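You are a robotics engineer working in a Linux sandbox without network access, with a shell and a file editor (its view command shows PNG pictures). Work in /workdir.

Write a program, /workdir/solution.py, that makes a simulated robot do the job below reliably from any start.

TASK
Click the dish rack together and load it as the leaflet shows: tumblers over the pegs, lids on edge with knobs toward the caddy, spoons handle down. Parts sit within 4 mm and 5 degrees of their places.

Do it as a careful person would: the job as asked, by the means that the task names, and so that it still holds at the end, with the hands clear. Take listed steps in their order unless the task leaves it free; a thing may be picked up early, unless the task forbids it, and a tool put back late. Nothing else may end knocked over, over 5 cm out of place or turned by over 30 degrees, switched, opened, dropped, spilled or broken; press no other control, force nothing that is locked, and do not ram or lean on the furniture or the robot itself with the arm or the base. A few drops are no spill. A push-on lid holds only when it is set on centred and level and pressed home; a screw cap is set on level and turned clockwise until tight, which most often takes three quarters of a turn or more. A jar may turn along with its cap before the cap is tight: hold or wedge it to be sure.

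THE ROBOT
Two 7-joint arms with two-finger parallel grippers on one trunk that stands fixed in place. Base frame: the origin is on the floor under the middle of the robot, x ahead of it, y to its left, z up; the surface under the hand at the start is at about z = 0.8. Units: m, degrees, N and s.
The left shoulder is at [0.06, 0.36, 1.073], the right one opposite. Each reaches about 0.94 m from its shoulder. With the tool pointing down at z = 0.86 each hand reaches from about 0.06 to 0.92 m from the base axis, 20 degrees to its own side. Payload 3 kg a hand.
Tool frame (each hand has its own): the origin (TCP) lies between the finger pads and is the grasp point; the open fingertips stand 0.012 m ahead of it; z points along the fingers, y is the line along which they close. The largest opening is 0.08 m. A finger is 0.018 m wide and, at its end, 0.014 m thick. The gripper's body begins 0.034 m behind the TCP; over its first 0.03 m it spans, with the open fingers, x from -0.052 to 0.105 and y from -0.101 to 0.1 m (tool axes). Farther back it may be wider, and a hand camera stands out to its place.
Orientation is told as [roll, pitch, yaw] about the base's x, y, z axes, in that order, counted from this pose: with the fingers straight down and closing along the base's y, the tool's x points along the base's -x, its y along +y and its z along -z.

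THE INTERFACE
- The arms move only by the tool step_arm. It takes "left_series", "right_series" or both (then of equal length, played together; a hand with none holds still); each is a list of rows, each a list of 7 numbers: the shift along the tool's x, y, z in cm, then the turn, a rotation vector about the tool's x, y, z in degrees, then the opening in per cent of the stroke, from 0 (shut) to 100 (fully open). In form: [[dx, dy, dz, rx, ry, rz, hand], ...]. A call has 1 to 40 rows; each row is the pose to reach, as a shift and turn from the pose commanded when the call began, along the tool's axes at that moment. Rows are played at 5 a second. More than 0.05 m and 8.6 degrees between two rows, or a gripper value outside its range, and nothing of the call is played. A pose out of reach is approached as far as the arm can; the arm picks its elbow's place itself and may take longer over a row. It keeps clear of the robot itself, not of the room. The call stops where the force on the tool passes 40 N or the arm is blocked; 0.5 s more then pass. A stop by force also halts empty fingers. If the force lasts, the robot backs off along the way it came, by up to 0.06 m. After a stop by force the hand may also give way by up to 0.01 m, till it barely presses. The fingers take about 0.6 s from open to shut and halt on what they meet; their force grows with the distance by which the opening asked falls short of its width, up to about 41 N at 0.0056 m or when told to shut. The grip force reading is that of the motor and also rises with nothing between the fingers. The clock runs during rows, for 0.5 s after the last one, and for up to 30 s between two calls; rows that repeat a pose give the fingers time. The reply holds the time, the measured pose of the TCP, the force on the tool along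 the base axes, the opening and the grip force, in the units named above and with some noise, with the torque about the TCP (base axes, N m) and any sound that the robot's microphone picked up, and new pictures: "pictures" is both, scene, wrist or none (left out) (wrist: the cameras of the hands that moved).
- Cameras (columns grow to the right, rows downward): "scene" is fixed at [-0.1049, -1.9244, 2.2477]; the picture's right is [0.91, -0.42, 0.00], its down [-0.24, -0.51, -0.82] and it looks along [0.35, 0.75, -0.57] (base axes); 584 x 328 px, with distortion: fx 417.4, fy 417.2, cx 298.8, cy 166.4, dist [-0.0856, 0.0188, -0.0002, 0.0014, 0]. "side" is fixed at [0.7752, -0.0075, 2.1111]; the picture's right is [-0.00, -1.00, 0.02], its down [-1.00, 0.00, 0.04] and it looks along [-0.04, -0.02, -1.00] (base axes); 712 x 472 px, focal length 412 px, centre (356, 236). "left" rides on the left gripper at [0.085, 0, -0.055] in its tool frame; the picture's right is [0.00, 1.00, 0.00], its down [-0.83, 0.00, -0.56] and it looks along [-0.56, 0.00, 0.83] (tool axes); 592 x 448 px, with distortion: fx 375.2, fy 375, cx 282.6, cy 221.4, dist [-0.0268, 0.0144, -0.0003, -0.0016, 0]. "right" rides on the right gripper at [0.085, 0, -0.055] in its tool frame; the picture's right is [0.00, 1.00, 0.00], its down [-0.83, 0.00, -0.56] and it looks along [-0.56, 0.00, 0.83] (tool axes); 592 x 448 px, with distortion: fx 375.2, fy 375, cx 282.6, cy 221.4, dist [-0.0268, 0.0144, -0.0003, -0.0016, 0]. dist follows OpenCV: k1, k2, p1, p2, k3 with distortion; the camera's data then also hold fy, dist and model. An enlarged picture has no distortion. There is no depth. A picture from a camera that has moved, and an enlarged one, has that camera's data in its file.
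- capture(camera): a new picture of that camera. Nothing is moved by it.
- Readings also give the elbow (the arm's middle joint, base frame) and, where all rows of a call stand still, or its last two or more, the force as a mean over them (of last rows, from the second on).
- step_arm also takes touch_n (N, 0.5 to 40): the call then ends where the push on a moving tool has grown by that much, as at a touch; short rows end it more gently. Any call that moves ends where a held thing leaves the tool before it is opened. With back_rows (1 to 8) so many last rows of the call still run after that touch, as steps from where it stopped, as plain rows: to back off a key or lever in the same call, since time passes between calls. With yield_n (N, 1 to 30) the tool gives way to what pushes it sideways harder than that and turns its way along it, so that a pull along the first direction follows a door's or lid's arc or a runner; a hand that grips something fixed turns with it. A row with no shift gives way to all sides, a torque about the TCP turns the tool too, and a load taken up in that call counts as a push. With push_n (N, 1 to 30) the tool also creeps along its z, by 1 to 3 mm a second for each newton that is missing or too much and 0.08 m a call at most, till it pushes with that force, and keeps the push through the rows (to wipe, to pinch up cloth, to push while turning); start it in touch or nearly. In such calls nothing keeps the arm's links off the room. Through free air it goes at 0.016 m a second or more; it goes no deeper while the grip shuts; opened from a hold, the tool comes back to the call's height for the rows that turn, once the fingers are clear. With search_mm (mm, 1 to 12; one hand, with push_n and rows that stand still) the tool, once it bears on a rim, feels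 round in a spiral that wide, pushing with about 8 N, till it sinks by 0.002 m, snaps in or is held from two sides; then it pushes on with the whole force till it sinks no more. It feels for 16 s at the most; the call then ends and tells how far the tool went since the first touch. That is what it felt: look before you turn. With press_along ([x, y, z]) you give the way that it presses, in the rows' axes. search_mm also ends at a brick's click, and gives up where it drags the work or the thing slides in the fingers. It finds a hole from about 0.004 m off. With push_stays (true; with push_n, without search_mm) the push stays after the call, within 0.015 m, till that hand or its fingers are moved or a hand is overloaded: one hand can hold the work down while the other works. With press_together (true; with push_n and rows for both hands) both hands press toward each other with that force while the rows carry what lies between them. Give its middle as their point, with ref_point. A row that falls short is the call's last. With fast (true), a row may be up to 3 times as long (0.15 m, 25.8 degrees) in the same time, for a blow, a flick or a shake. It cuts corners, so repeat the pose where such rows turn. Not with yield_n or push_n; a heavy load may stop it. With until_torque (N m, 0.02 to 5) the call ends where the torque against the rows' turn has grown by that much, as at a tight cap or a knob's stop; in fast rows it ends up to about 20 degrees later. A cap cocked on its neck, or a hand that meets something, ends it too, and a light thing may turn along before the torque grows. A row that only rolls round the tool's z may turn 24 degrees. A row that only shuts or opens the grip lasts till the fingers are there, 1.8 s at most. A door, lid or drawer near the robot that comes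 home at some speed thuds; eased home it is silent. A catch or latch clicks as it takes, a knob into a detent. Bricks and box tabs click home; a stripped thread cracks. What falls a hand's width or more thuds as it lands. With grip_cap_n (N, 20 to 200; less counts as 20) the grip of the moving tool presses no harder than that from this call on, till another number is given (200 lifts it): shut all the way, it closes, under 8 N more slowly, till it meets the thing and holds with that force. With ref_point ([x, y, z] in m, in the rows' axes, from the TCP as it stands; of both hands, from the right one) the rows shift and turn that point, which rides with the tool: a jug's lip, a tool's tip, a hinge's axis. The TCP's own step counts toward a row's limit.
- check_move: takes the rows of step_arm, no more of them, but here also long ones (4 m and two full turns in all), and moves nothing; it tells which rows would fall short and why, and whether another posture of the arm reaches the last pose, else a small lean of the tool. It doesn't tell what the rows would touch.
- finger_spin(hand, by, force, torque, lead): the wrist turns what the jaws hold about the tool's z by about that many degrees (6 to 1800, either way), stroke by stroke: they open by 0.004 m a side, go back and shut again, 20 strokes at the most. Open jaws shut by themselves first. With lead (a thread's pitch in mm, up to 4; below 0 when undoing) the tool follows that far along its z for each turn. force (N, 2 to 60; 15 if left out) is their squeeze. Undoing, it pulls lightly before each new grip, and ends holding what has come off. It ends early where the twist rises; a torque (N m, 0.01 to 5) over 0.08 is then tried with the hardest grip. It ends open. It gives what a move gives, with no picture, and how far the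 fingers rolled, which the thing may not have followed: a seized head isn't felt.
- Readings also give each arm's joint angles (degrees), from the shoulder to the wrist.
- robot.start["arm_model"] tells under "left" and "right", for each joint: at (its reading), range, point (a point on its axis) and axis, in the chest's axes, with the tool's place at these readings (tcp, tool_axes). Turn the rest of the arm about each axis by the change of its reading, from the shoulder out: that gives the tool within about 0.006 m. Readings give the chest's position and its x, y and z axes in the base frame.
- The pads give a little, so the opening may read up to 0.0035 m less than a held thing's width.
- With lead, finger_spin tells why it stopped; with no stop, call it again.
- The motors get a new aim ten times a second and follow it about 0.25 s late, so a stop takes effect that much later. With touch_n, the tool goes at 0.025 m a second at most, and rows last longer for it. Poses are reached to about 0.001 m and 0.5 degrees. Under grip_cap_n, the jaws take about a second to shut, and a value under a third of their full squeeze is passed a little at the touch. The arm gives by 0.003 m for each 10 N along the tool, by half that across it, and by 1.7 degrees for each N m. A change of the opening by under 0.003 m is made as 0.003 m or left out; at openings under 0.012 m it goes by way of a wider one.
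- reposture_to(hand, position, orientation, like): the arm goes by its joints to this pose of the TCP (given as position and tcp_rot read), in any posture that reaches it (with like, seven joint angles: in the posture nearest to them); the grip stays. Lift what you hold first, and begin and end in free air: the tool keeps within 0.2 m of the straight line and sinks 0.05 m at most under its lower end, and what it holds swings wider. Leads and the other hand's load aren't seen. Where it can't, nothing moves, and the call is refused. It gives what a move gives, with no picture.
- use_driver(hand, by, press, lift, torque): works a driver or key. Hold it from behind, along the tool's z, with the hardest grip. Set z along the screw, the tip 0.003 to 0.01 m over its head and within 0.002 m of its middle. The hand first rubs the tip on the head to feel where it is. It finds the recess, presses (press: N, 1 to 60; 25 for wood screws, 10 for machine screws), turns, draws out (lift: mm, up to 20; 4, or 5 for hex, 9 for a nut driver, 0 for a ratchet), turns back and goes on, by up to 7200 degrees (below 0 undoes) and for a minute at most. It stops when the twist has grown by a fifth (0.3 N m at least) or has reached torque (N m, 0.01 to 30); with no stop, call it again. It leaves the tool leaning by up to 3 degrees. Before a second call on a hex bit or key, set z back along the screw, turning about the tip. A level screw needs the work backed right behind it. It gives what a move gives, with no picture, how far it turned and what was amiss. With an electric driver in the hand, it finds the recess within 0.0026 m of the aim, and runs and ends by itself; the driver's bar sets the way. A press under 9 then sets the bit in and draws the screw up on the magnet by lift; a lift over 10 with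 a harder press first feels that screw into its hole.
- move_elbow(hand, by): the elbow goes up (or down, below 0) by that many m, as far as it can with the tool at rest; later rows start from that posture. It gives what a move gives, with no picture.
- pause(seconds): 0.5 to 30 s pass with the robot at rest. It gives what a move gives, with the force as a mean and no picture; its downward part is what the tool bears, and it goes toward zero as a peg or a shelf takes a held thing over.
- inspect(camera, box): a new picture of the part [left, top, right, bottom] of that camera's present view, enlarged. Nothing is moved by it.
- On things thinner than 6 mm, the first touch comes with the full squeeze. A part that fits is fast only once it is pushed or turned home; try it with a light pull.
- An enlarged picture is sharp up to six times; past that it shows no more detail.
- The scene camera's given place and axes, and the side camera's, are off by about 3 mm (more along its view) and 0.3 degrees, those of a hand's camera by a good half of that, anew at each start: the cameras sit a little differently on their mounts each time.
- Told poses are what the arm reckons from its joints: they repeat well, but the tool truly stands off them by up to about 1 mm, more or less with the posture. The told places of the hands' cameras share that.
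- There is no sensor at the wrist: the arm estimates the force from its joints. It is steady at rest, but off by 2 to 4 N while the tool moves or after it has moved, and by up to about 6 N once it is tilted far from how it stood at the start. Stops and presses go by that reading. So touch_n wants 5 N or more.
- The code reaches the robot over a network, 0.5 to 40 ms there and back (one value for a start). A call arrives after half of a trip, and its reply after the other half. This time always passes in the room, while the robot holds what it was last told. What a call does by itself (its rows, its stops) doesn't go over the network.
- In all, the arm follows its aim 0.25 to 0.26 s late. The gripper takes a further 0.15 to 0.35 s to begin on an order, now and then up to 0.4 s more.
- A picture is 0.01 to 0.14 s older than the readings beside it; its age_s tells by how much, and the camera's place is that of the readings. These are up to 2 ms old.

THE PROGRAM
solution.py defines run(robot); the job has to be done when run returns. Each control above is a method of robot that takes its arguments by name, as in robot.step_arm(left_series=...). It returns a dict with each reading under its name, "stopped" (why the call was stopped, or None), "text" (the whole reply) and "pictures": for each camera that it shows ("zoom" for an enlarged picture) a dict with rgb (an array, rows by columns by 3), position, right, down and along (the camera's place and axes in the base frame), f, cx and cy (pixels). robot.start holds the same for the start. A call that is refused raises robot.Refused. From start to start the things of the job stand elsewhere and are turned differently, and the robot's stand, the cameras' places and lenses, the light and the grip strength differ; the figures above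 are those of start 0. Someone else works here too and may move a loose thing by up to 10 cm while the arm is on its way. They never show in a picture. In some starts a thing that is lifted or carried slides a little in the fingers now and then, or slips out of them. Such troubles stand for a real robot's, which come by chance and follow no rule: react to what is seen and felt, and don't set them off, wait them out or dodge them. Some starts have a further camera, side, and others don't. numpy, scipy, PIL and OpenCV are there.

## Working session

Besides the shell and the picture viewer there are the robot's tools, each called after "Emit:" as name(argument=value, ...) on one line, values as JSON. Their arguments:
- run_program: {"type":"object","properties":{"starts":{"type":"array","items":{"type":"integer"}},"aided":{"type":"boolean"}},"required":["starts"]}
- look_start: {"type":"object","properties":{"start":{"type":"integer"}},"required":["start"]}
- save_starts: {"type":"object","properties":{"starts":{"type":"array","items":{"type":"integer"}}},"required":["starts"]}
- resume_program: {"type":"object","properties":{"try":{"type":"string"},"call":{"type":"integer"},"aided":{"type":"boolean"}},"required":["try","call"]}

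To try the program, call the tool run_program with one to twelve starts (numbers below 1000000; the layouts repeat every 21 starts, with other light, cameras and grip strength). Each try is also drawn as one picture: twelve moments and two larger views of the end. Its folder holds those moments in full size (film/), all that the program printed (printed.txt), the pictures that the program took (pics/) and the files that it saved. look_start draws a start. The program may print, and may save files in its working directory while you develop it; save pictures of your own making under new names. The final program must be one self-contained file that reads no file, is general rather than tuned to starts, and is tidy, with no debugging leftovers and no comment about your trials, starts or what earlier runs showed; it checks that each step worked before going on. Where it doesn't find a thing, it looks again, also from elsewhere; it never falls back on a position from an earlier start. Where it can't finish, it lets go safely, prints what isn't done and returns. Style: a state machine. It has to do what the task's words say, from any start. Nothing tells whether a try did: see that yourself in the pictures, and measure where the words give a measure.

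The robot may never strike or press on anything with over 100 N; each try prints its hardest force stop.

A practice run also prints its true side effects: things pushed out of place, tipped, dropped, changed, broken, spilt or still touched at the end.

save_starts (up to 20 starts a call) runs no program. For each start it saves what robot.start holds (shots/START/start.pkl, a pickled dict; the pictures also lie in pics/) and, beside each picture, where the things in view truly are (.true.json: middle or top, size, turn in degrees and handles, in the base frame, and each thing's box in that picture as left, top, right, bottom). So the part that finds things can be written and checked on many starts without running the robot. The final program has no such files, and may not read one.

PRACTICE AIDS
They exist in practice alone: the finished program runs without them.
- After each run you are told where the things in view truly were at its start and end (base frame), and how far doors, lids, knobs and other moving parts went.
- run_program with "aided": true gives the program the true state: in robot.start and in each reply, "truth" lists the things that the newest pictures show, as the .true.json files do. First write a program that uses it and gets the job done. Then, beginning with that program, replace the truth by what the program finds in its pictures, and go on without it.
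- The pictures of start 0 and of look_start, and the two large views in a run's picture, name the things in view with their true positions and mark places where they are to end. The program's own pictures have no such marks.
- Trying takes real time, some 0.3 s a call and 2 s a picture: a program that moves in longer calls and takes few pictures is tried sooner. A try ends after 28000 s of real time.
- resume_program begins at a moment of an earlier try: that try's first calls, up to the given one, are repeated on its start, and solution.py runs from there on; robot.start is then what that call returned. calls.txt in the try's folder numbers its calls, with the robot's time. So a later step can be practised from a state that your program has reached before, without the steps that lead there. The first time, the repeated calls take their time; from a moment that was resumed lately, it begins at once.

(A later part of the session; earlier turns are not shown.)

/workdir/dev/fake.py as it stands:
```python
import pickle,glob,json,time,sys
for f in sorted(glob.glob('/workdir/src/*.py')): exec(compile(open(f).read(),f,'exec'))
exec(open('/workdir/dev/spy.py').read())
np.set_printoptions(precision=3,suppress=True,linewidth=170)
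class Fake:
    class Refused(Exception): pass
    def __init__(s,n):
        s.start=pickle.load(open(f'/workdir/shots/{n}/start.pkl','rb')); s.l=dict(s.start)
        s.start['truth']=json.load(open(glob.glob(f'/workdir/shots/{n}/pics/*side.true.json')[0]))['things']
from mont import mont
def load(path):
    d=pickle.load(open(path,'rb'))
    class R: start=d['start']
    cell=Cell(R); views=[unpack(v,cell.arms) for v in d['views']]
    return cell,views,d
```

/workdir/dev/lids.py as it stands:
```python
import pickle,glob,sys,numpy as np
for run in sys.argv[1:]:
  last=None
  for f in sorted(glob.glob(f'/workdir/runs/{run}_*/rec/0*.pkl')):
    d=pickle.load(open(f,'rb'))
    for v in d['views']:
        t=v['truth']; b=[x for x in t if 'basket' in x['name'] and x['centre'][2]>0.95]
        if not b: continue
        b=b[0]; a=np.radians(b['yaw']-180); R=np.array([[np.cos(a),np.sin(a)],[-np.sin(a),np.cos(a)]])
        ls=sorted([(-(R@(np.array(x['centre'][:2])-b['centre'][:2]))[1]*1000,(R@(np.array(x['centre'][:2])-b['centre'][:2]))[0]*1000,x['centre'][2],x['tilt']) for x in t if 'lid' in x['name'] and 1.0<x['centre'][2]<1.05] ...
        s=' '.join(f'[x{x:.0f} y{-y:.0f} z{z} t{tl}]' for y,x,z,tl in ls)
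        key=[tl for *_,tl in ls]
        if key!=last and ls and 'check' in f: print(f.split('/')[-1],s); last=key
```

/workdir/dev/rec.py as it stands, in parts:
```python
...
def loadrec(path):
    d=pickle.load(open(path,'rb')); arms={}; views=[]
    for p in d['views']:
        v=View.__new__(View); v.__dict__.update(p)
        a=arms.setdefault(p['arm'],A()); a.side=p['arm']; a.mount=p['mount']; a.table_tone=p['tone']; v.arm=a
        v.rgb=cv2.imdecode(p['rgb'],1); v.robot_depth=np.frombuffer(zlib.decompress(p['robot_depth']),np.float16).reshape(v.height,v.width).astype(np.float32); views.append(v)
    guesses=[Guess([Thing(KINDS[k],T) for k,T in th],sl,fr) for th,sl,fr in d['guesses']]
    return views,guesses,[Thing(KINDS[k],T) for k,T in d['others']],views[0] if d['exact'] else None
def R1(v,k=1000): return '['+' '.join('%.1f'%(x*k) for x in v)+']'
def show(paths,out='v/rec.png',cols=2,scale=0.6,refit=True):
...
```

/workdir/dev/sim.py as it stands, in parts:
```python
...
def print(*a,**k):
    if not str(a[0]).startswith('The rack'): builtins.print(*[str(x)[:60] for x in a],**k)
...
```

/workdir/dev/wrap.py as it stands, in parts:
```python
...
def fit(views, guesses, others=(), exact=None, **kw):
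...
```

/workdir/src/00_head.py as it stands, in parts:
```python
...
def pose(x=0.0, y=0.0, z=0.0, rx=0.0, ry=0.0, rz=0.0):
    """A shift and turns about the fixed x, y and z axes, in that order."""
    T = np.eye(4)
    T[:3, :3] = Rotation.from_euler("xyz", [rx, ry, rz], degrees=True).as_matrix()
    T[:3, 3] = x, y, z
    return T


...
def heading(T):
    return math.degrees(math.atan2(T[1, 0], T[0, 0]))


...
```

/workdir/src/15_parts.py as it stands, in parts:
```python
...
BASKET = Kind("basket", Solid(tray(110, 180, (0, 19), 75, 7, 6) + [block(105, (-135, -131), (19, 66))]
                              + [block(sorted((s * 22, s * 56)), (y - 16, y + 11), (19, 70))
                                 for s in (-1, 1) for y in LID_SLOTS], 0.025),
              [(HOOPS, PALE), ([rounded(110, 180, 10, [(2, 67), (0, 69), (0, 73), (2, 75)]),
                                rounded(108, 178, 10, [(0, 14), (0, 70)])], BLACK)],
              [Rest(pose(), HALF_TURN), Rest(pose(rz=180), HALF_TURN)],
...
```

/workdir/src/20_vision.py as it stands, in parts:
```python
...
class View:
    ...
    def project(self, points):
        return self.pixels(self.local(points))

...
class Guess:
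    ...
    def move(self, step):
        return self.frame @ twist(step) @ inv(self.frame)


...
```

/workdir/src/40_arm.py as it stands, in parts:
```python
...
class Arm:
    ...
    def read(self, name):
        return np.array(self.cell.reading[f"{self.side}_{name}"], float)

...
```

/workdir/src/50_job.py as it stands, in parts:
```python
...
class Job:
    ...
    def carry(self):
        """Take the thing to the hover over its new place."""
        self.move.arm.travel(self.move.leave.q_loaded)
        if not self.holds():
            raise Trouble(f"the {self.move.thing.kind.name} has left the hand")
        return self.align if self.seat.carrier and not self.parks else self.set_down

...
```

View /workdir/v/rec.png

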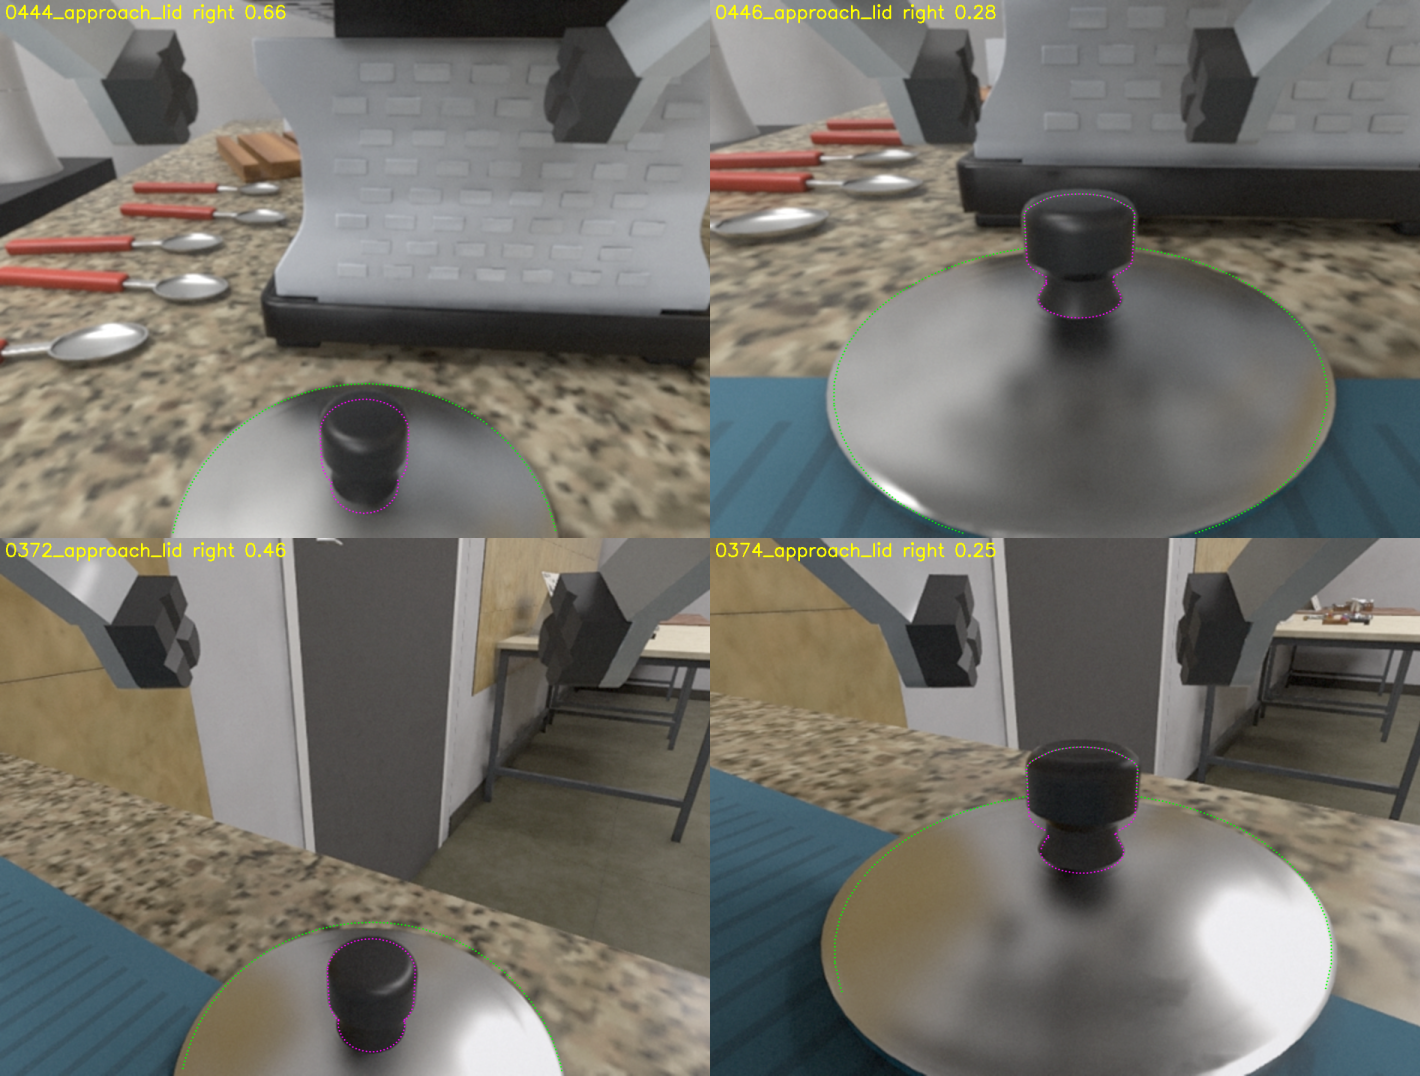

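```bash
cd /workdir && sed -i 's#runs/{run}_\*/rec#runs/{run}*/rec#' dev/lids.py && for s in 1 2 4 6 10 14; do echo == $s; python dev/lids.py 026_start$s/../026_start$s/. 2>&1 | head -6; done; echo 025; python dev/lids.py 025; awk '/STATE align lid 3/,/STATE choose/' runs/026_start10/log.txt | head -32 | cut -c1-220
```

```text
== 1
== 2
== 4
== 6
== 10
== 14
025
0360_check_lid.pkl [x-1 y137 z1.042 t82]
0431_check_lid.pkl [x-1 y137 z1.042 t82] [x-1 y53 z1.039 t93]
0456_check_lid.pkl [x-1 y137 z1.042 t82] [x-1 y53 z1.039 t93] [x-1 y-15 z1.022 t93]
0481_check_lid.pkl [x-1 y137 z1.042 t82] [x-1 y53 z1.039 t93] [x-1 y-15 z1.022 t93] [x-0 y-85 z1.022 t93]
STATE align lid 3
  #368 t=488.9 l repo p=[0.5523, 0.0141, 1.1819] r=[0.1, -35.8, -19.9] F=[0.7, 0.7, -1.2] w=0.0801
    fit@369 align small lid [1.5 -0.3 -0.5] [-0.0 -0.7 -0.1] s=0.66 n=607 | basket [0.4 0.1 0.4] [-0.2 0.0 -0.0] s=0.81 n=1165
    fit@369 align small lid [1.5 -0.3 -0.5] [-0.1 4.2 -0.1] s=0.66 n=611 | basket [0.4 0.1 0.4] [-0.2 0.0 -0.0] s=0.80 n=1165
    fit@369 align small lid [0.1 -0.2 0.2] [0.1 -4.4 -0.0] s=0.52 n=599 | basket [0.4 0.1 0.3] [-0.2 0.0 -0.0] s=0.80 n=1184
    fit@369 align small lid [1.4 -0.3 -0.3] [0.0 9.0 0.1] s=0.65 n=605 | basket [0.4 0.1 0.4] [-0.2 0.1 -0.0] s=0.81 n=1163
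    fit@369 align small lid [0.1 0.2 -2.3] [0.8 -5.1 -0.6] s=0.30 n=597 | basket [0.4 -0.2 0.4] [-0.1 0.0 -0.0] s=0.79 n=1179
  #371 t=491.2 r step p=[0.7611, -0.0756, 1.071] r=[-0.3, 58.9, -89.5] F=[-0.5, -1.2, 2.9] w=0.0255
    fit@372 align small lid [-0.7 0.1 0.3] [-0.0 -0.2 -0.1] s=0.73 n=605 | basket [-0.0 -0.0 -0.2] [-0.0 0.0 0.0] s=0.77 n=1144
    fit@372 align small lid [-0.7 0.1 0.3] [-0.0 4.8 -0.0] s=0.73 n=605 | basket [-0.0 -0.1 -0.2] [-0.0 0.0 0.0] s=0.77 n=1147
    fit@372 align small lid [-0.7 0.1 0.3] [-0.0 -5.2 -0.1] s=0.73 n=608 | basket [-0.0 -0.0 -0.1] [-0.0 0.0 0.0] s=0.78 n=1144
    fit@372 align small lid [-0.7 0.1 0.2] [-0.0 9.8 -0.0] s=0.73 n=604 | basket [-0.1 -0.0 -0.2] [-0.0 0.0 0.0] s=0.78 n=1141
    fit@372 align small lid [-0.8 0.2 1.6] [0.4 -0.5 -0.4] s=0.29 n=606 | basket [-0.1 -0.1 -0.1] [-0.0 0.0 0.0] s=0.73 n=1188
  #374 t=493.4 r step p=[0.7611, -0.0755, 1.0708] r=[-0.2, 58.8, -89.5] F=[-0.4, -1.1, 2.7] w=0.0255
STATE insert lid 3
  #375 t=495.8 r step p=[0.7621, -0.0754, 1.024] r=[-0.2, 58.9, -89.5] F=[-1.1, -1.0, 2.6] w=0.0255
STATE release lid 3
  #376 t=496.9 r step p=[0.7619, -0.0755, 1.0236] r=[0.1, 59.1, -89.1] F=[-0.7, -1.0, 2.9] w=0.0458
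  #377 t=498.3 r step p=[0.762, -0.0761, 1.1239] r=[0.0, 59.0, -89.3] F=[0.1, -2.3, 3.7] w=0.0458
  #378 t=499.4 r step p=[0.7619, -0.0759, 1.124] r=[0.0, 59.0, -89.3] F=[-0.2, -2.1, 3.8] w=0.0798
STATE check lid 3
    fit@379 check small lid [0.2 -0.6 0.1] [-0.2 0.2 0.3] s=0.34 n=358 | basket [0.1 0.1 -0.5] [0.1 -0.0 -0.0] s=0.74 n=1250
    fit@379 check small lid [0.5 -3.1 0.3] [-1.0 0.4 0.3] s=0.28 n=342 | basket [0.0 0.0 -0.4] [0.1 -0.0 -0.1] s=0.74 n=1221
    fit@379 check small lid [0.1 2.6 -0.0] [1.6 -0.0 0.3] s=0.47 n=363 | basket [0.1 0.2 -0.5] [0.1 -0.0 -0.0] s=0.74 n=1268
    fit@379 check small lid [0.0 1.3 -0.7] [0.4 0.3 -2.1] s=0.31 n=360 | basket [0.0 0.1 -0.3] [0.1 -0.0 -0.0] s=0.74 n=1262
    fit@379 check small lid [0.4 -3.4 0.2] [0.8 0.5 0.3] s=0.29 n=349 | basket [0.1 -0.0 -0.4] [0.1 0.0 -0.0] s=0.73 n=1215
    fit@379 check small lid [0.0 1.0 -0.3] [-0.6 0.1 -0.3] s=0.27 n=319 | basket [0.1 0.2 -0.4] [0.1 -0.0 -0.0] s=0.74 n=1231
    fit@379 check small lid [-0.0 -0.5 -0.1] [1.2 0.0 0.5] s=0.15 n=330 | basket [0.0 -0.3 -0.5] [0.1 -0.0 -0.1] s=0.71 n=1248
    fit@379 check small lid [-0.6 0.1 0.0] [0.8 -0.7 -1.1] s=0.19 n=334 | basket [0.0 -0.3 -0.4] [0.1 -0.0 -0.1] s=0.70 n=1275
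#354 lid 3 r1/4 [0.1 -4.3 -1.6] 6.6 REJECTED
STATE choose lid 3
STATE align lid 3
```

```bash
cd /workdir && sed -i 's#runs/{run}\*/rec#runs/{run}/rec#' dev/lids.py && for s in 1 2 4 6 10 14; do echo == $s; python dev/lids.py 026_start$s 2>&1 | head -6;  grep -A1 "STATE insert lid" runs/026_start$s/log.txt | grep "#" | head -4| cut -c1-200; grep "^#[0-9]* lid.*\] [0-9.]* *$\|^#.*lid.*REJ" runs/026_start$s/log.txt | head -4; done; grep -A1 "STATE insert lid" runs/025_start0/log.txt | grep "#" | cut -c1-200
```

```text
== 1
0412_check_lid.pkl [x0 y124 z1.04 t92]
0439_check_lid.pkl [x0 y124 z1.04 t92] [x0 y54 z1.039 t93]
  #408 t=578.9 r step p=[0.769, 0.047, 1.0414] r=[0.2, 58.5, -93.9] F=[2.1, 1.0, -0.5] w=0.0254
  #435 t=614.7 r step p=[0.7641, -0.0228, 1.0417] r=[1.0, 56.9, -94.7] F=[2.5, 1.3, -0.3] w=0.0257
#388 lid 1 r1/3 [-0.1 -4.5 -1.8] 3.5 
#413 lid 2 r2/2 [-0.5 -2.5 -1.1] 3.0 
== 2
0311_check_lid.pkl [x1 y124 z1.04 t93]
0337_check_lid.pkl [x1 y124 z1.04 t93] [x1 y54 z1.04 t93]
0363_check_lid.pkl [x1 y124 z1.04 t93] [x1 y54 z1.04 t93] [x-0 y-16 z1.02 t100]
  #307 t=399.0 r step p=[0.7582, 0.0366, 1.0413] r=[-0.6, 54.1, -89.4] F=[-0.8, 0.6, -0.6] w=0.0257
  #333 t=434.5 r step p=[0.7588, -0.034, 1.0415] r=[-0.6, 54.2, -89.7] F=[-0.5, 0.0, 1.2] w=0.0257
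  #359 t=472.7 r step p=[0.7598, -0.1031, 1.0243] r=[-0.8, 58.8, -90.2] F=[-0.2, 0.5, 0.8] w=0.0254
  #469 t=636.8 r step p=[0.7578, -0.0907, 1.0534] r=[-0.7, 54.1, -90.5] F=[-0.1, -0.2, 3.4] w=0.0 stopped in row 1 (right hand): the force on the tool changed by as much as was asked; the commanded po
#287 lid 1 r2/3 [0.1 -2.8 -0.5] 2.8 
#312 lid 2 r2/2 [-0.2 -2.7 -1.2] 2.7 
#338 lid 3 r1/4 [-0.2 -4.6 -1.2] 5.5 REJECTED
== 4
0329_check_lid.pkl [x0 y123 z1.04 t92]
0356_check_lid.pkl [x0 y123 z1.04 t92] [x0 y53 z1.039 t93]
0382_check_lid.pkl [x0 y123 z1.04 t93] [x0 y53 z1.039 t93] [x-0 y-16 z1.022 t94]
0408_check_lid.pkl [x0 y120 z1.036 t100] [x0 y50 z1.036 t100] [x-0 y-16 z1.02 t100] [x-0 y-86 z1.022 t95]
  #325 t=430.1 r step p=[0.7607, 0.003, 1.042] r=[0.6, 54.5, -89.2] F=[-0.9, -1.8, 0.2] w=0.0257
  #352 t=467.4 r step p=[0.7615, -0.0657, 1.0407] r=[0.7, 54.5, -89.8] F=[-0.9, -1.5, 3.6] w=0.0257
  #378 t=506.3 r step p=[0.7612, -0.1361, 1.0242] r=[0.3, 58.9, -90.2] F=[-1.7, -2.2, 0.4] w=0.0254
  #404 t=540.1 r step p=[0.7614, -0.2043, 1.0246] r=[0.9, 56.8, -89.6] F=[-0.8, -1.3, 1.7] w=0.0254
#305 lid 1 r2/2 [0.5 -4.8 -1.5] 3.6 
#330 lid 2 r2/2 [0.1 -3.1 -1.1] 3.2 
#357 lid 3 r1/4 [-0.4 -3.1 -1.9] 4.2 
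#383 lid 4 r1/4 [0.4 -2.9 -1.2] 4.7 
== 6
0370_check_lid.pkl [x0 y123 z1.04 t92]
0396_check_lid.pkl [x0 y123 z1.04 t93] [x-1 y54 z1.04 t91]
0423_check_lid.pkl [x0 y123 z1.04 t93] [x-1 y54 z1.04 t91] [x0 y-17 z1.02 t100]
  #366 t=535.1 r step p=[0.7697, 0.0192, 1.0423] r=[-0.6, 54.7, -88.8] F=[0.2, 1.2, -1.7] w=0.0255
  #392 t=568.0 r step p=[0.7697, -0.0509, 1.0423] r=[0.7, 54.7, -88.7] F=[0.1, 0.9, 0.3] w=0.0255
  #419 t=605.1 r step p=[0.7699, -0.122, 1.0238] r=[-0.5, 59.0, -90.9] F=[-0.7, 1.0, 0.0] w=0.0255
  #600 t=862.7 r step p=[0.7745, -0.1324, 1.085] r=[2.5, 60.1, -88.9] F=[0.3, -1.1, -1.4] w=0.0252 stopped in row 1 (right hand): the force on the tool changed by as much as was asked; the commanded p
#346 lid 1 r2/2 [0.7 -2.5 -0.6] 2.8 
#371 lid 2 r2/2 [-0.2 -2.0 -0.3] 1.5 
#397 lid 3 r1/4 [0.0 -4.5 -2.3] 6.4 REJECTED
== 10
0326_check_lid.pkl [x1 y124 z1.04 t93]
0353_check_lid.pkl [x1 y124 z1.04 t93] [x1 y54 z1.039 t93]
0379_check_lid.pkl [x1 y124 z1.04 t93] [x1 y54 z1.039 t93] [x1 y-16 z1.02 t100]
  #322 t=421.1 r step p=[0.7594, 0.0661, 1.0421] r=[0.5, 57.7, -89.7] F=[-0.9, -0.7, 2.4] w=0.0259
  #349 t=457.4 r step p=[0.7609, -0.0045, 1.0429] r=[0.1, 54.7, -88.9] F=[0.7, -1.0, 3.3] w=0.0259
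  #375 t=495.8 r step p=[0.7621, -0.0754, 1.024] r=[-0.2, 58.9, -89.5] F=[-1.1, -1.0, 2.6] w=0.0255
  #483 t=659.9 r step p=[0.7666, -0.0855, 1.0844] r=[1.3, 60.6, -89.1] F=[-0.3, -1.0, 2.6] w=0.0255 stopped in row 1 (right hand): the force on the tool changed by as much as was asked; the commanded 
#302 lid 1 r1/3 [-0.3 -2.3 -0.6] 2.7 
#327 lid 2 r2/2 [0.4 -3.0 -0.6] 2.7 
#354 lid 3 r1/4 [0.1 -4.3 -1.6] 6.6 REJECTED
== 14
0314_check_lid.pkl [x0 y123 z1.039 t93]
0341_check_lid.pkl [x0 y123 z1.039 t93] [x-0 y53 z1.039 t93]
0367_check_lid.pkl [x0 y123 z1.039 t93] [x-0 y53 z1.039 t93] [x-0 y-17 z1.02 t100]
  #310 t=397.6 r step p=[0.7673, -0.0033, 1.042] r=[0.7, 58.8, -88.9] F=[-0.4, -0.5, 0.9] w=0.0258
  #337 t=435.4 r step p=[0.7681, -0.0731, 1.0439] r=[-0.9, 53.6, -90.7] F=[-0.1, -1.3, 0.7] w=0.0258
  #363 t=471.2 r step p=[0.7702, -0.1441, 1.0247] r=[0.3, 59.0, -89.3] F=[-0.7, -1.6, 0.9] w=0.0255
#288 lid 1 r1/2 [-0.0 -3.3 -0.9] 3.3 
#315 lid 2 r2/2 [0.1 -2.9 -0.5] 2.6 
#342 lid 3 r1/4 [-0.3 -3.6 -0.9] 3.0 
  #356 t=483.1 r step p=[0.7714, 0.1032, 1.0429] r=[23.5, 48.6, -74.1] F=[-0.3, -1.1, -2.6] w=0.0257
  #427 t=581.5 r step p=[0.7661, 0.0325, 1.0439] r=[23.0, 48.7, -75.3] F=[1.0, -0.6, -3.2] w=0.0257
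  #452 t=616.9 r step p=[0.7608, -0.0391, 1.0256] r=[0.0, 51.4, -93.9] F=[-0.6, 1.2, -1.1] w=0.0255
  #477 t=647.4 r step p=[0.7559, -0.1086, 1.0262] r=[0.1, 55.9, -94.1] F=[0.9, -0.3, -3.4] w=0.0255
```

```bash
cd /workdir && awk '/STATE choose lid 4/,/STATE choose spoon/' runs/026_start4/log.txt | awk '/fit@/{ if (last==$1) next; last=$1 } {print}' | sed -n 20,85p | cut -c1-200
```

```text
STATE release caddy
  #423 t=567.7 l step p=[0.5857, 0.3193, 0.8738] r=[0.1, 15.1, 0.0] F=[0.4, 0.4, 2.4] w=0.062
  #424 t=569.0 l step p=[0.5847, 0.3197, 0.9737] r=[0.1, 15.0, 0.0] F=[1.7, 1.2, 0.2] w=0.062
  #425 t=569.9 l step p=[0.5846, 0.3197, 0.9738] r=[0.1, 15.0, 0.0] F=[2.9, 1.3, 0.5] w=0.08
STATE check caddy
    fit@426 check caddy [0.4 -0.1 -0.1] [-0.0 -0.0 0.1] s=1.00 n=324
#409 caddy PARK l19/4 [585.4 319.9] -180
STATE choose caddy
#426 caddy r7/2 [585.4 319.9 842.4] [761.1 -267.5 957.9]
STATE approach caddy
  #427 t=572.6 l repo p=[0.3718, 0.4992, 1.2491] r=[-0.1, -10.1, 24.1] F=[1.6, -0.7, 1.1] w=0.08
  #428 t=574.8 r repo p=[0.5979, -0.3473, 1.3606] r=[11.0, -21.5, 6.7] F=[-3.0, -1.4, 0.9] w=0.08
  #429 t=577.4 r repo p=[0.5254, 0.3196, 0.9825] r=[-0.2, -11.8, 90.1] F=[-1.3, -2.3, 0.7] w=0.08
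    fit@430 approach caddy [-0.6 0.9 -0.1] [0.1 0.0 0.0] s=1.00 n=292
  #431 t=579.1 r step p=[0.5242, 0.3208, 0.9168] r=[0.2, -12.4, 90.0] F=[1.2, -0.3, -0.6] w=0.0217
    fit@432 approach caddy [0.1 -0.2 -0.2] [0.0 0.0 0.1] s=0.99 n=332
  #433 t=581.0 r step p=[0.5255, 0.3203, 0.8811] r=[-0.1, -11.7, 90.0] F=[-1.2, -1.0, -0.5] w=0.0217
STATE grasp caddy
  #434 t=582.1 r step p=[0.5255, 0.3204, 0.8815] r=[-0.1, -11.7, 90.0] F=[-0.9, -0.9, 0.0] w=0.0143
  #435 t=583.0 r step p=[0.525, 0.3201, 0.8916] r=[0.1, -11.7, 90.0] F=[-0.9, -1.5, -0.5] w=0.0143
  #436 t=584.2 r step p=[0.5254, 0.3201, 0.9725] r=[0.0, -11.7, 90.0] F=[-0.9, -0.7, -1.8] w=0.0143
STATE carry caddy
  #437 t=590.2 r repo p=[0.5949, 0.0858, 1.2125] r=[-0.4, -10.1, 90.7] F=[-0.8, -2.2, -1.1] w=0.0143
  #438 t=591.3 r repo p=[0.6301, -0.0324, 1.2443] r=[-0.3, -10.3, 90.6] F=[-1.0, -0.9, -2.2] w=0.0143
  #439 t=593.1 r repo p=[0.6658, -0.1507, 1.231] r=[0.0, -10.9, 90.4] F=[-1.9, -0.8, -0.8] w=0.0143
  #440 t=594.0 r repo p=[0.701, -0.2673, 1.1744] r=[0.1, -12.0, 90.0] F=[0.5, -1.6, -1.1] w=0.0143
  #441 t=594.9 r repo p=[0.7015, -0.2675, 1.1314] r=[-0.1, -12.0, 90.0] F=[-2.1, -2.0, -2.1] w=0.0143
STATE align caddy
  #442 t=597.4 l repo p=[0.5816, -0.1176, 1.1735] r=[-0.1, -35.7, -39.6] F=[3.1, 1.2, 1.8] w=0.08
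    fit@443 align caddy [0.4 -0.5 0.0] [-0.2 -0.1 -0.1] s=0.75 n=469 | basket [1.1 -3.5 -1.2] [0.0 -0.0 -0.0] s=0.70 n=820
  #445 t=599.4 r step p=[0.7012, -0.2679, 1.106] r=[-0.3, -11.8, 90.1] F=[-1.3, -2.6, -0.1] w=0.0143
    fit@446 align caddy [0.7 -0.4 -0.6] [-0.2 -0.2 -0.1] s=0.76 n=449 | basket [1.5 -2.7 -0.8] [-0.0 -0.0 0.1] s=0.70 n=713
  #448 t=601.3 r step p=[0.7023, -0.2705, 1.1049] r=[-0.6, -11.6, 89.7] F=[-1.2, -1.7, -0.4] w=0.0143
STATE insert caddy
  #449 t=602.6 r step p=[0.7017, -0.2704, 1.0984] r=[-0.7, -11.6, 89.7] F=[-0.2, -2.3, 0.6] w=0.0143 stopped in row 1 (right hand): the force on the tool changed by as much as was asked; the commanded
  #450 t=603.5 r step p=[0.7022, -0.2703, 1.1279] r=[-0.6, -11.6, 89.6] F=[-0.7, -1.2, -1.1] w=0.0143
STATE align caddy
    fit@451 align caddy [-0.3 0.2 0.3] [-0.3 0.2 0.1] s=0.70 n=466 | basket [-0.4 -0.3 -0.1] [-0.0 0.0 -0.1] s=0.69 n=762
  #453 t=605.7 r step p=[0.702, -0.2705, 1.1052] r=[-0.6, -12.1, 90.1] F=[-0.4, -1.8, -0.9] w=0.0143
    fit@454 align caddy [0.1 -0.0 -0.5] [-0.1 0.0 -0.0] s=0.75 n=449 | basket [0.5 -0.1 -0.2] [-0.0 0.0 -0.0] s=0.69 n=708
  #456 t=607.5 r step p=[0.7024, -0.2709, 1.1047] r=[-1.1, -11.8, 89.9] F=[0.1, -1.7, -0.5] w=0.0143
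STATE insert caddy
  #457 t=608.8 r step p=[0.7027, -0.2706, 1.0985] r=[-1.1, -11.8, 89.9] F=[1.2, -1.8, -0.3] w=0.0143 stopped in row 1 (right hand): the force on the tool changed by as much as was asked; the commanded
  #458 t=609.7 r step p=[0.7027, -0.2705, 1.1276] r=[-1.1, -11.8, 89.9] F=[-0.5, -2.3, -3.5] w=0.0143
STATE align caddy
    fit@459 align caddy [-0.2 0.4 0.7] [-0.4 0.2 0.1] s=0.70 n=469 | basket [-0.6 0.2 0.1] [-0.0 0.0 0.0] s=0.70 n=764
  #461 t=611.9 r step p=[0.7029, -0.2713, 1.1044] r=[-1.1, -11.9, 89.9] F=[-1.4, -1.5, -0.4] w=0.0143
    fit@462 align caddy [-0.2 -0.3 -0.2] [0.0 0.3 0.1] s=0.75 n=452 | basket [-0.1 -0.0 -0.1] [-0.0 0.0 -0.1] s=0.69 n=716
  #464 t=613.7 r step p=[0.7028, -0.2712, 1.1049] r=[-1.7, -12.2, 90.0] F=[-1.3, -1.9, 0.0] w=0.0143
STATE insert caddy
  #465 t=615.0 r step p=[0.7027, -0.2709, 1.0982] r=[-1.6, -12.1, 90.0] F=[-0.1, -1.3, -0.1] w=0.0143 stopped in row 1 (right hand): the force on the tool changed by as much as was asked; the commande
  #466 t=616.1 r step p=[0.7026, -0.2707, 1.1283] r=[-1.6, -12.1, 90.0] F=[-1.1, -2.2, -2.3] w=0.0143
STATE align caddy
    fit@467 align caddy [-0.1 -0.1 0.3] [-0.3 -0.1 0.1] s=0.69 n=466 | basket [-0.6 0.1 0.4] [-0.0 -0.0 0.1] s=0.69 n=768
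  #469 t=618.2 r step p=[0.7019, -0.2717, 1.1047] r=[-1.5, -12.2, 90.5] F=[0.0, -0.4, -0.5] w=0.0143
    fit@470 align caddy [0.2 -0.0 -0.7] [-0.1 0.0 0.0] s=0.76 n=449 | basket [0.5 -0.2 -0.3] [-0.0 0.0 -0.1] s=0.68 n=712
  #472 t=620.0 r step p=[0.7024, -0.2702, 1.105] r=[-1.6, -12.6, 90.0] F=[0.4, -0.7, -0.3] w=0.0143
STATE insert caddy
  #473 t=621.2 r step p=[0.7024, -0.27, 1.0983] r=[-1.8, -12.4, 90.1] F=[-1.9, -0.7, 1.6] w=0.0143 stopped in row 1 (right hand): the force on the tool changed by as much as was asked; the commanded p
  #474 t=622.1 r step p=[0.7032, -0.2701, 1.1281] r=[-1.9, -12.4, 90.1] F=[-1.4, -0.1, -0.8] w=0.0143
STATE align caddy
    fit@475 align caddy [-0.1 0.1 0.6] [0.1 -0.1 -0.0] s=0.76 n=466 | basket [-0.2 0.5 0.4] [-0.0 -0.0 0.0] s=0.69 n=768
  #477 t=624.2 r step p=[0.7012, -0.2707, 1.1051] r=[-1.6, -12.0, 90.0] F=[-2.8, -1.1, -0.8] w=0.0143
    fit@478 align caddy [-0.0 0.1 -0.8] [-0.0 -0.0 -0.0] s=0.76 n=449 | basket [0.9 -0.3 -0.4] [0.0 -0.0 -0.0] s=0.67 n=713
  #480 t=626.0 r step p=[0.7034, -0.2706, 1.1042] r=[-1.6, -12.0, 90.0] F=[-3.0, -1.5, 0.2] w=0.0143
STATE insert caddy
```

```bash
cd /workdir && awk '/STATE align lid 4/,/STATE choose caddy/' runs/026_start4/log.txt | awk '/fit@/{ if (last==$1) next; last=$1 } {print}' | head -22 | cut -c1-200; cat > /tmp/a.py <<'E'
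exec(open('/workdir/dev/rec.py').read())
ps=[glob.glob(f'runs/026_start4/rec/{n:04d}_*')[0] for n in (443,454)]
show(ps,cols=2,scale=0.65)
for p in sorted(glob.glob('runs/026_start4/rec/0[34]*align*')+glob.glob('runs/026_start4/rec/0[34]*check*')):
    views,gs,others,exact=loadrec(p)
    th=gs[1].things[0] if len(gs)>1 else None
    if th is None or th.kind is not BASKET: continue
    m=fit(views,gs,others,exact)[1]
    print(p[-22:],R1(carry(m.move,th.middle)),'%.1f'%heading(m.move@th.T),[(x['centre'],x['yaw'],x['tilt']) for x in views[0].truth if 'basket' in x['name']])
E
python /tmp/a.py
```

```text
STATE align lid 4
  #397 t=533.2 l repo p=[0.5531, -0.1153, 1.1822] r=[0.0, -35.7, -20.0] F=[1.6, 0.9, 1.5] w=0.0797
    fit@398 align small lid [0.6 -0.5 -0.4] [0.3 -0.9 -0.2] s=0.73 n=579 | basket [0.8 -0.5 -0.8] [-0.1 0.0 -0.0] s=0.77 n=1063
  #400 t=535.6 r step p=[0.7618, -0.2041, 1.0713] r=[0.8, 56.4, -89.2] F=[-1.4, -0.6, 0.2] w=0.0254
    fit@401 align small lid [0.3 0.2 -0.2] [-0.0 -0.1 -0.0] s=0.74 n=579 | basket [0.1 0.1 0.2] [0.0 0.0 0.0] s=0.75 n=1048
  #403 t=537.8 r step p=[0.7617, -0.204, 1.0713] r=[-0.2, 56.4, -90.0] F=[-0.9, -0.1, -0.3] w=0.0254
STATE insert lid 4
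  #404 t=540.1 r step p=[0.7614, -0.2043, 1.0246] r=[0.9, 56.8, -89.6] F=[-0.8, -1.3, 1.7] w=0.0254
STATE release lid 4
  #405 t=541.2 r step p=[0.7614, -0.2041, 1.0245] r=[0.9, 56.7, -89.5] F=[-0.7, -1.2, 2.2] w=0.0465
  #406 t=542.5 r step p=[0.7615, -0.2032, 1.124] r=[0.8, 56.6, -89.7] F=[-1.2, -2.6, 0.9] w=0.0465
  #407 t=543.6 r step p=[0.7616, -0.2031, 1.1252] r=[0.9, 56.7, -89.6] F=[-1.3, -2.8, 1.4] w=0.08
STATE check lid 4
    fit@408 check small lid [0.1 2.0 -0.1] [1.6 -0.1 0.8] s=0.40 n=357 | basket [-0.3 0.1 -0.0] [0.0 0.0 -0.0] s=0.75 n=1221
#383 lid 4 r1/4 [0.4 -2.9 -1.2] 4.7 
STATE choose lid 4
#409 caddy PARK l19/4 [537.1 395.1 842.4] [585.0 320.0 800.0]
STATE approach caddy
  #410 t=552.5 r repo p=[0.3211, -0.5798, 1.25] r=[0.0, -9.9, -40.0] F=[1.1, -1.7, 1.5] w=0.08
  #411 t=555.0 l repo p=[0.5374, 0.3938, 0.9737] r=[0.1, 14.8, 22.3] F=[2.6, 1.3, 1.2] w=0.0797
    fit@412 approach caddy [0.0 -0.2 0.0] [0.0 -0.0 0.0] s=1.00 n=293
  #413 t=556.9 l step p=[0.5365, 0.3962, 0.9091] r=[0.2, 15.0, 22.4] F=[0.1, 1.1, 1.2] w=0.0617
rec/0319_align_lid.pkl [761.3 -112.6 978.9] 0.1 [([0.762, -0.113, 0.979], -180.0, 0)]
rec/0322_align_lid.pkl [761.4 -112.8 978.9] 0.1 [([0.762, -0.113, 0.979], -180.0, 0)]
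rec/0329_check_lid.pkl [761.4 -112.1 978.7] 0.1 [([0.762, -0.112, 0.979], -180.0, 0)]
rec/0346_align_lid.pkl [760.9 -112.2 979.1] 0.1 [([0.762, -0.112, 0.979], -180.0, 0)]
rec/0349_align_lid.pkl [761.2 -112.3 978.9] 0.1 [([0.762, -0.112, 0.979], -180.0, 0)]
rec/0356_check_lid.pkl [761.4 -112.2 978.7] 0.1 [([0.762, -0.112, 0.979], -180.0, 0)]
rec/0372_align_lid.pkl [761.2 -112.1 979.4] 0.1 [([0.762, -0.112, 0.979], -180.0, 0)]
rec/0375_align_lid.pkl [761.4 -112.6 979.4] 0.1 [([0.762, -0.112, 0.979], -180.0, 0)]
rec/0382_check_lid.pkl [761.0 -112.3 979.3] 0.1 [([0.762, -0.112, 0.979], -180.0, 0)]
rec/0398_align_lid.pkl [761.3 -112.7 978.7] 0.0 [([0.762, -0.112, 0.979], -180.0, 0)]
rec/0401_align_lid.pkl [761.4 -112.6 978.9] 0.1 [([0.762, -0.112, 0.979], -180.0, 0)]
rec/0408_check_lid.pkl [761.1 -112.5 978.9] 0.0 [([0.762, -0.113, 0.979], -180.0, 0)]
c/0443_align_caddy.pkl [762.1 -116.0 978.3] -0.0 [([0.762, -0.113, 0.979], -180.0, 0)]
c/0446_align_caddy.pkl [762.5 -115.7 978.0] 0.1 [([0.762, -0.113, 0.979], -180.0, 0)]
c/0451_align_caddy.pkl [762.1 -116.0 977.8] -0.0 [([0.762, -0.113, 0.979], -180.0, 0)]
c/0454_align_caddy.pkl [762.6 -116.1 977.6] -0.0 [([0.762, -0.113, 0.979], -180.0, 0)]
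c/0459_align_caddy.pkl [762.1 -115.9 977.7] 0.0 [([0.762, -0.113, 0.979], -180.0, 0)]
c/0462_align_caddy.pkl [762.6 -115.9 977.4] -0.0 [([0.762, -0.113, 0.979], -180.0, 0)]
c/0467_align_caddy.pkl [762.0 -115.8 977.8] 0.1 [([0.762, -0.113, 0.979], -180.0, 0)]
c/0470_align_caddy.pkl [762.5 -116.0 977.5] -0.0 [([0.762, -0.113, 0.979], -180.0, 0)]
c/0475_align_caddy.pkl [762.3 -115.5 977.9] 0.0 [([0.762, -0.113, 0.979], -180.0, 0)]
c/0478_align_caddy.pkl [763.3 -115.9 977.6] -0.0 [([0.762, -0.113, 0.979], -180.0, 0)]
c/0483_align_caddy.pkl [762.7 -116.3 978.8] 0.1 [([0.762, -0.113, 0.979], -180.0, 0)]
c/0486_align_caddy.pkl [762.7 -116.4 977.7] -0.0 [([0.762, -0.113, 0.979], -180.0, 0)]
```

View /workdir/v/rec.png

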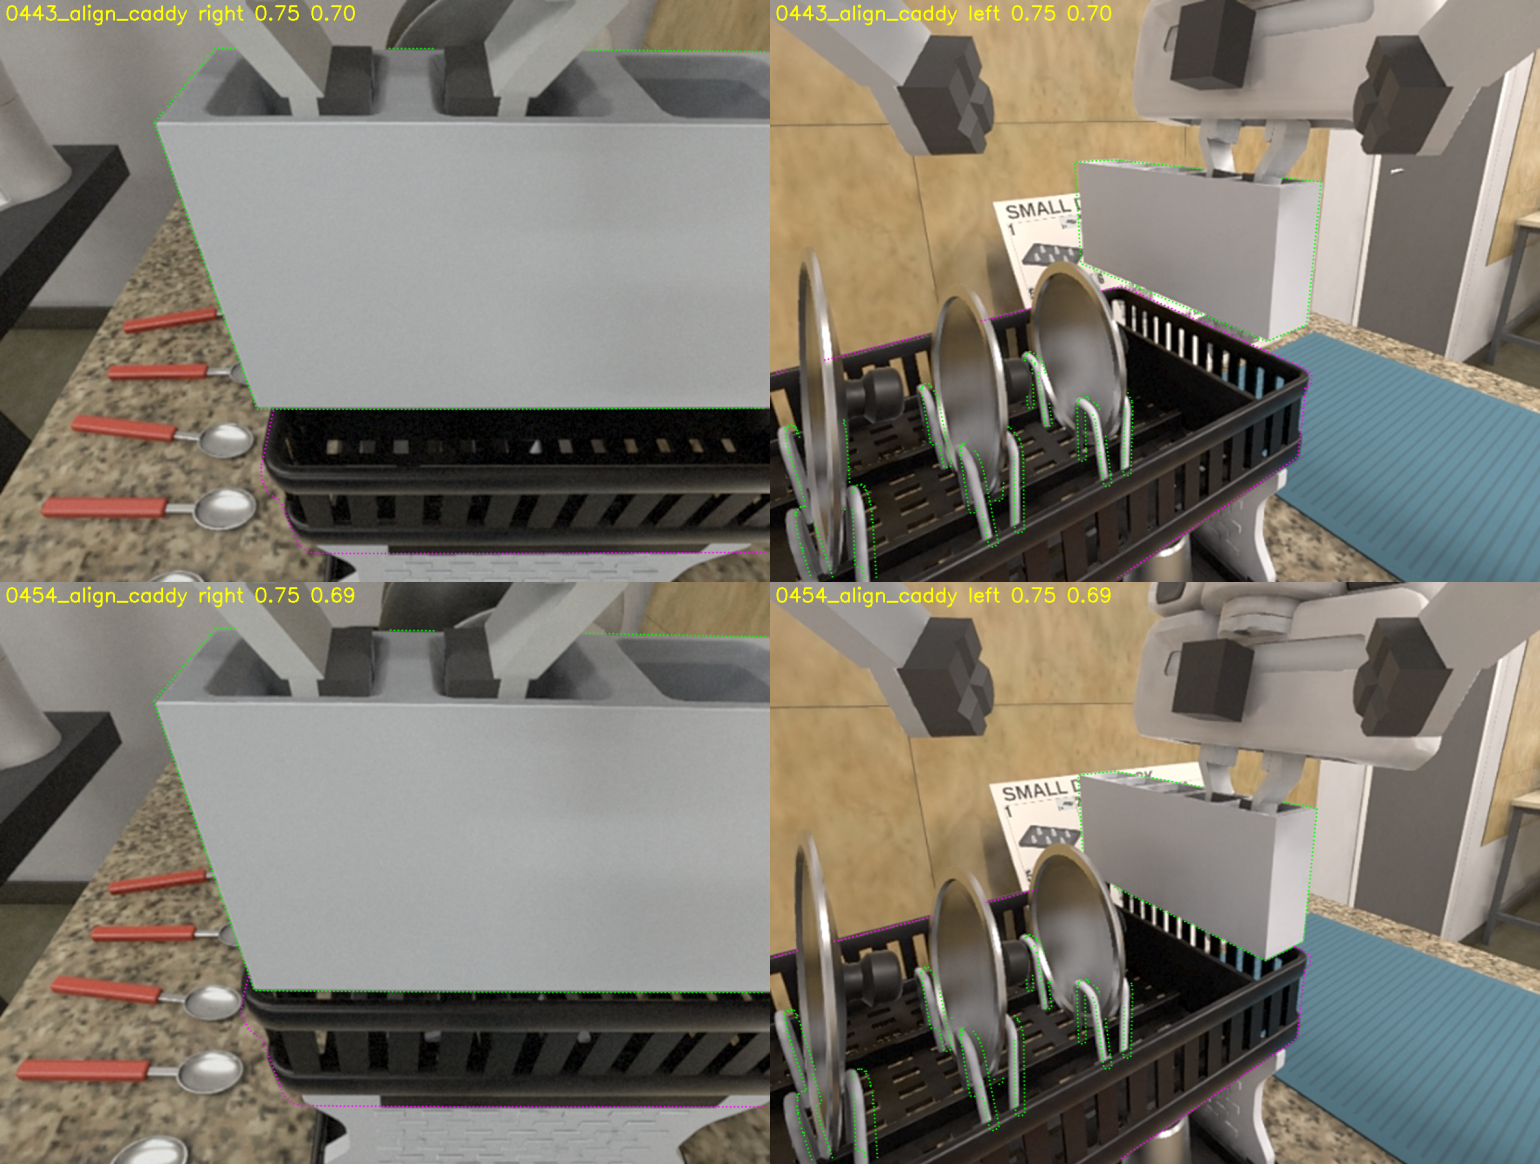

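```bash
cd /workdir && cat > /tmp/a.py <<'E'
exec(open('/workdir/dev/rec.py').read())
def draw(v,T,lines,gain=0.45,k=3):
    im=(255*(v.rgb/255.)**gain).astype(np.uint8); im=cv2.resize(im,None,fx=k,fy=k,interpolation=cv2.INTER_CUBIC)
    for L,col in lines:
        L=np.array(L,float)/1000
        P=np.vstack([np.linspace(a,b,20) for a,b in zip(L,L[1:])])
        for u,w in (v.project(carry(T,P))+0.5)*k-0.5: cv2.circle(im,(int(u*4),int(w*4)),4,col,-1,cv2.LINE_AA,2)
    return np.ascontiguousarray(im[::-1,::-1,::-1])
views,gs,others,exact=loadrec(glob.glob('runs/026_start4/rec/0443_*')[0])
T=pose(0.7613,-0.1126,0.9414,rz=0.05)
lines=[([(-100,-180,71),(100,-180,71)],(255,0,0)),([(-100,-174,75),(100,-174,75)],(255,255,0)),([(-100,-178,14),(100,-178,14)],(0,255,0)),([(-64,-177,14),(-64,-177,0),(64,-177,0),(64,-177,14)],(0,255,255)),([(-110,-170,71),(-110,0,71)],(255,0,0)),([(-108,-170,14),(-108,0,14)],(0,255,0)),([(-103,-174,75),(-103,0,75)],(255,255,0))]
a=draw(views[0],T,lines)[800:,500:]; b=draw(views[1],T,lines)[600:1144,400:1676]
cv2.imwrite('v/a.png',np.vstack([a,b]))
E
python /tmp/a.py
```

```text
(no output)
```

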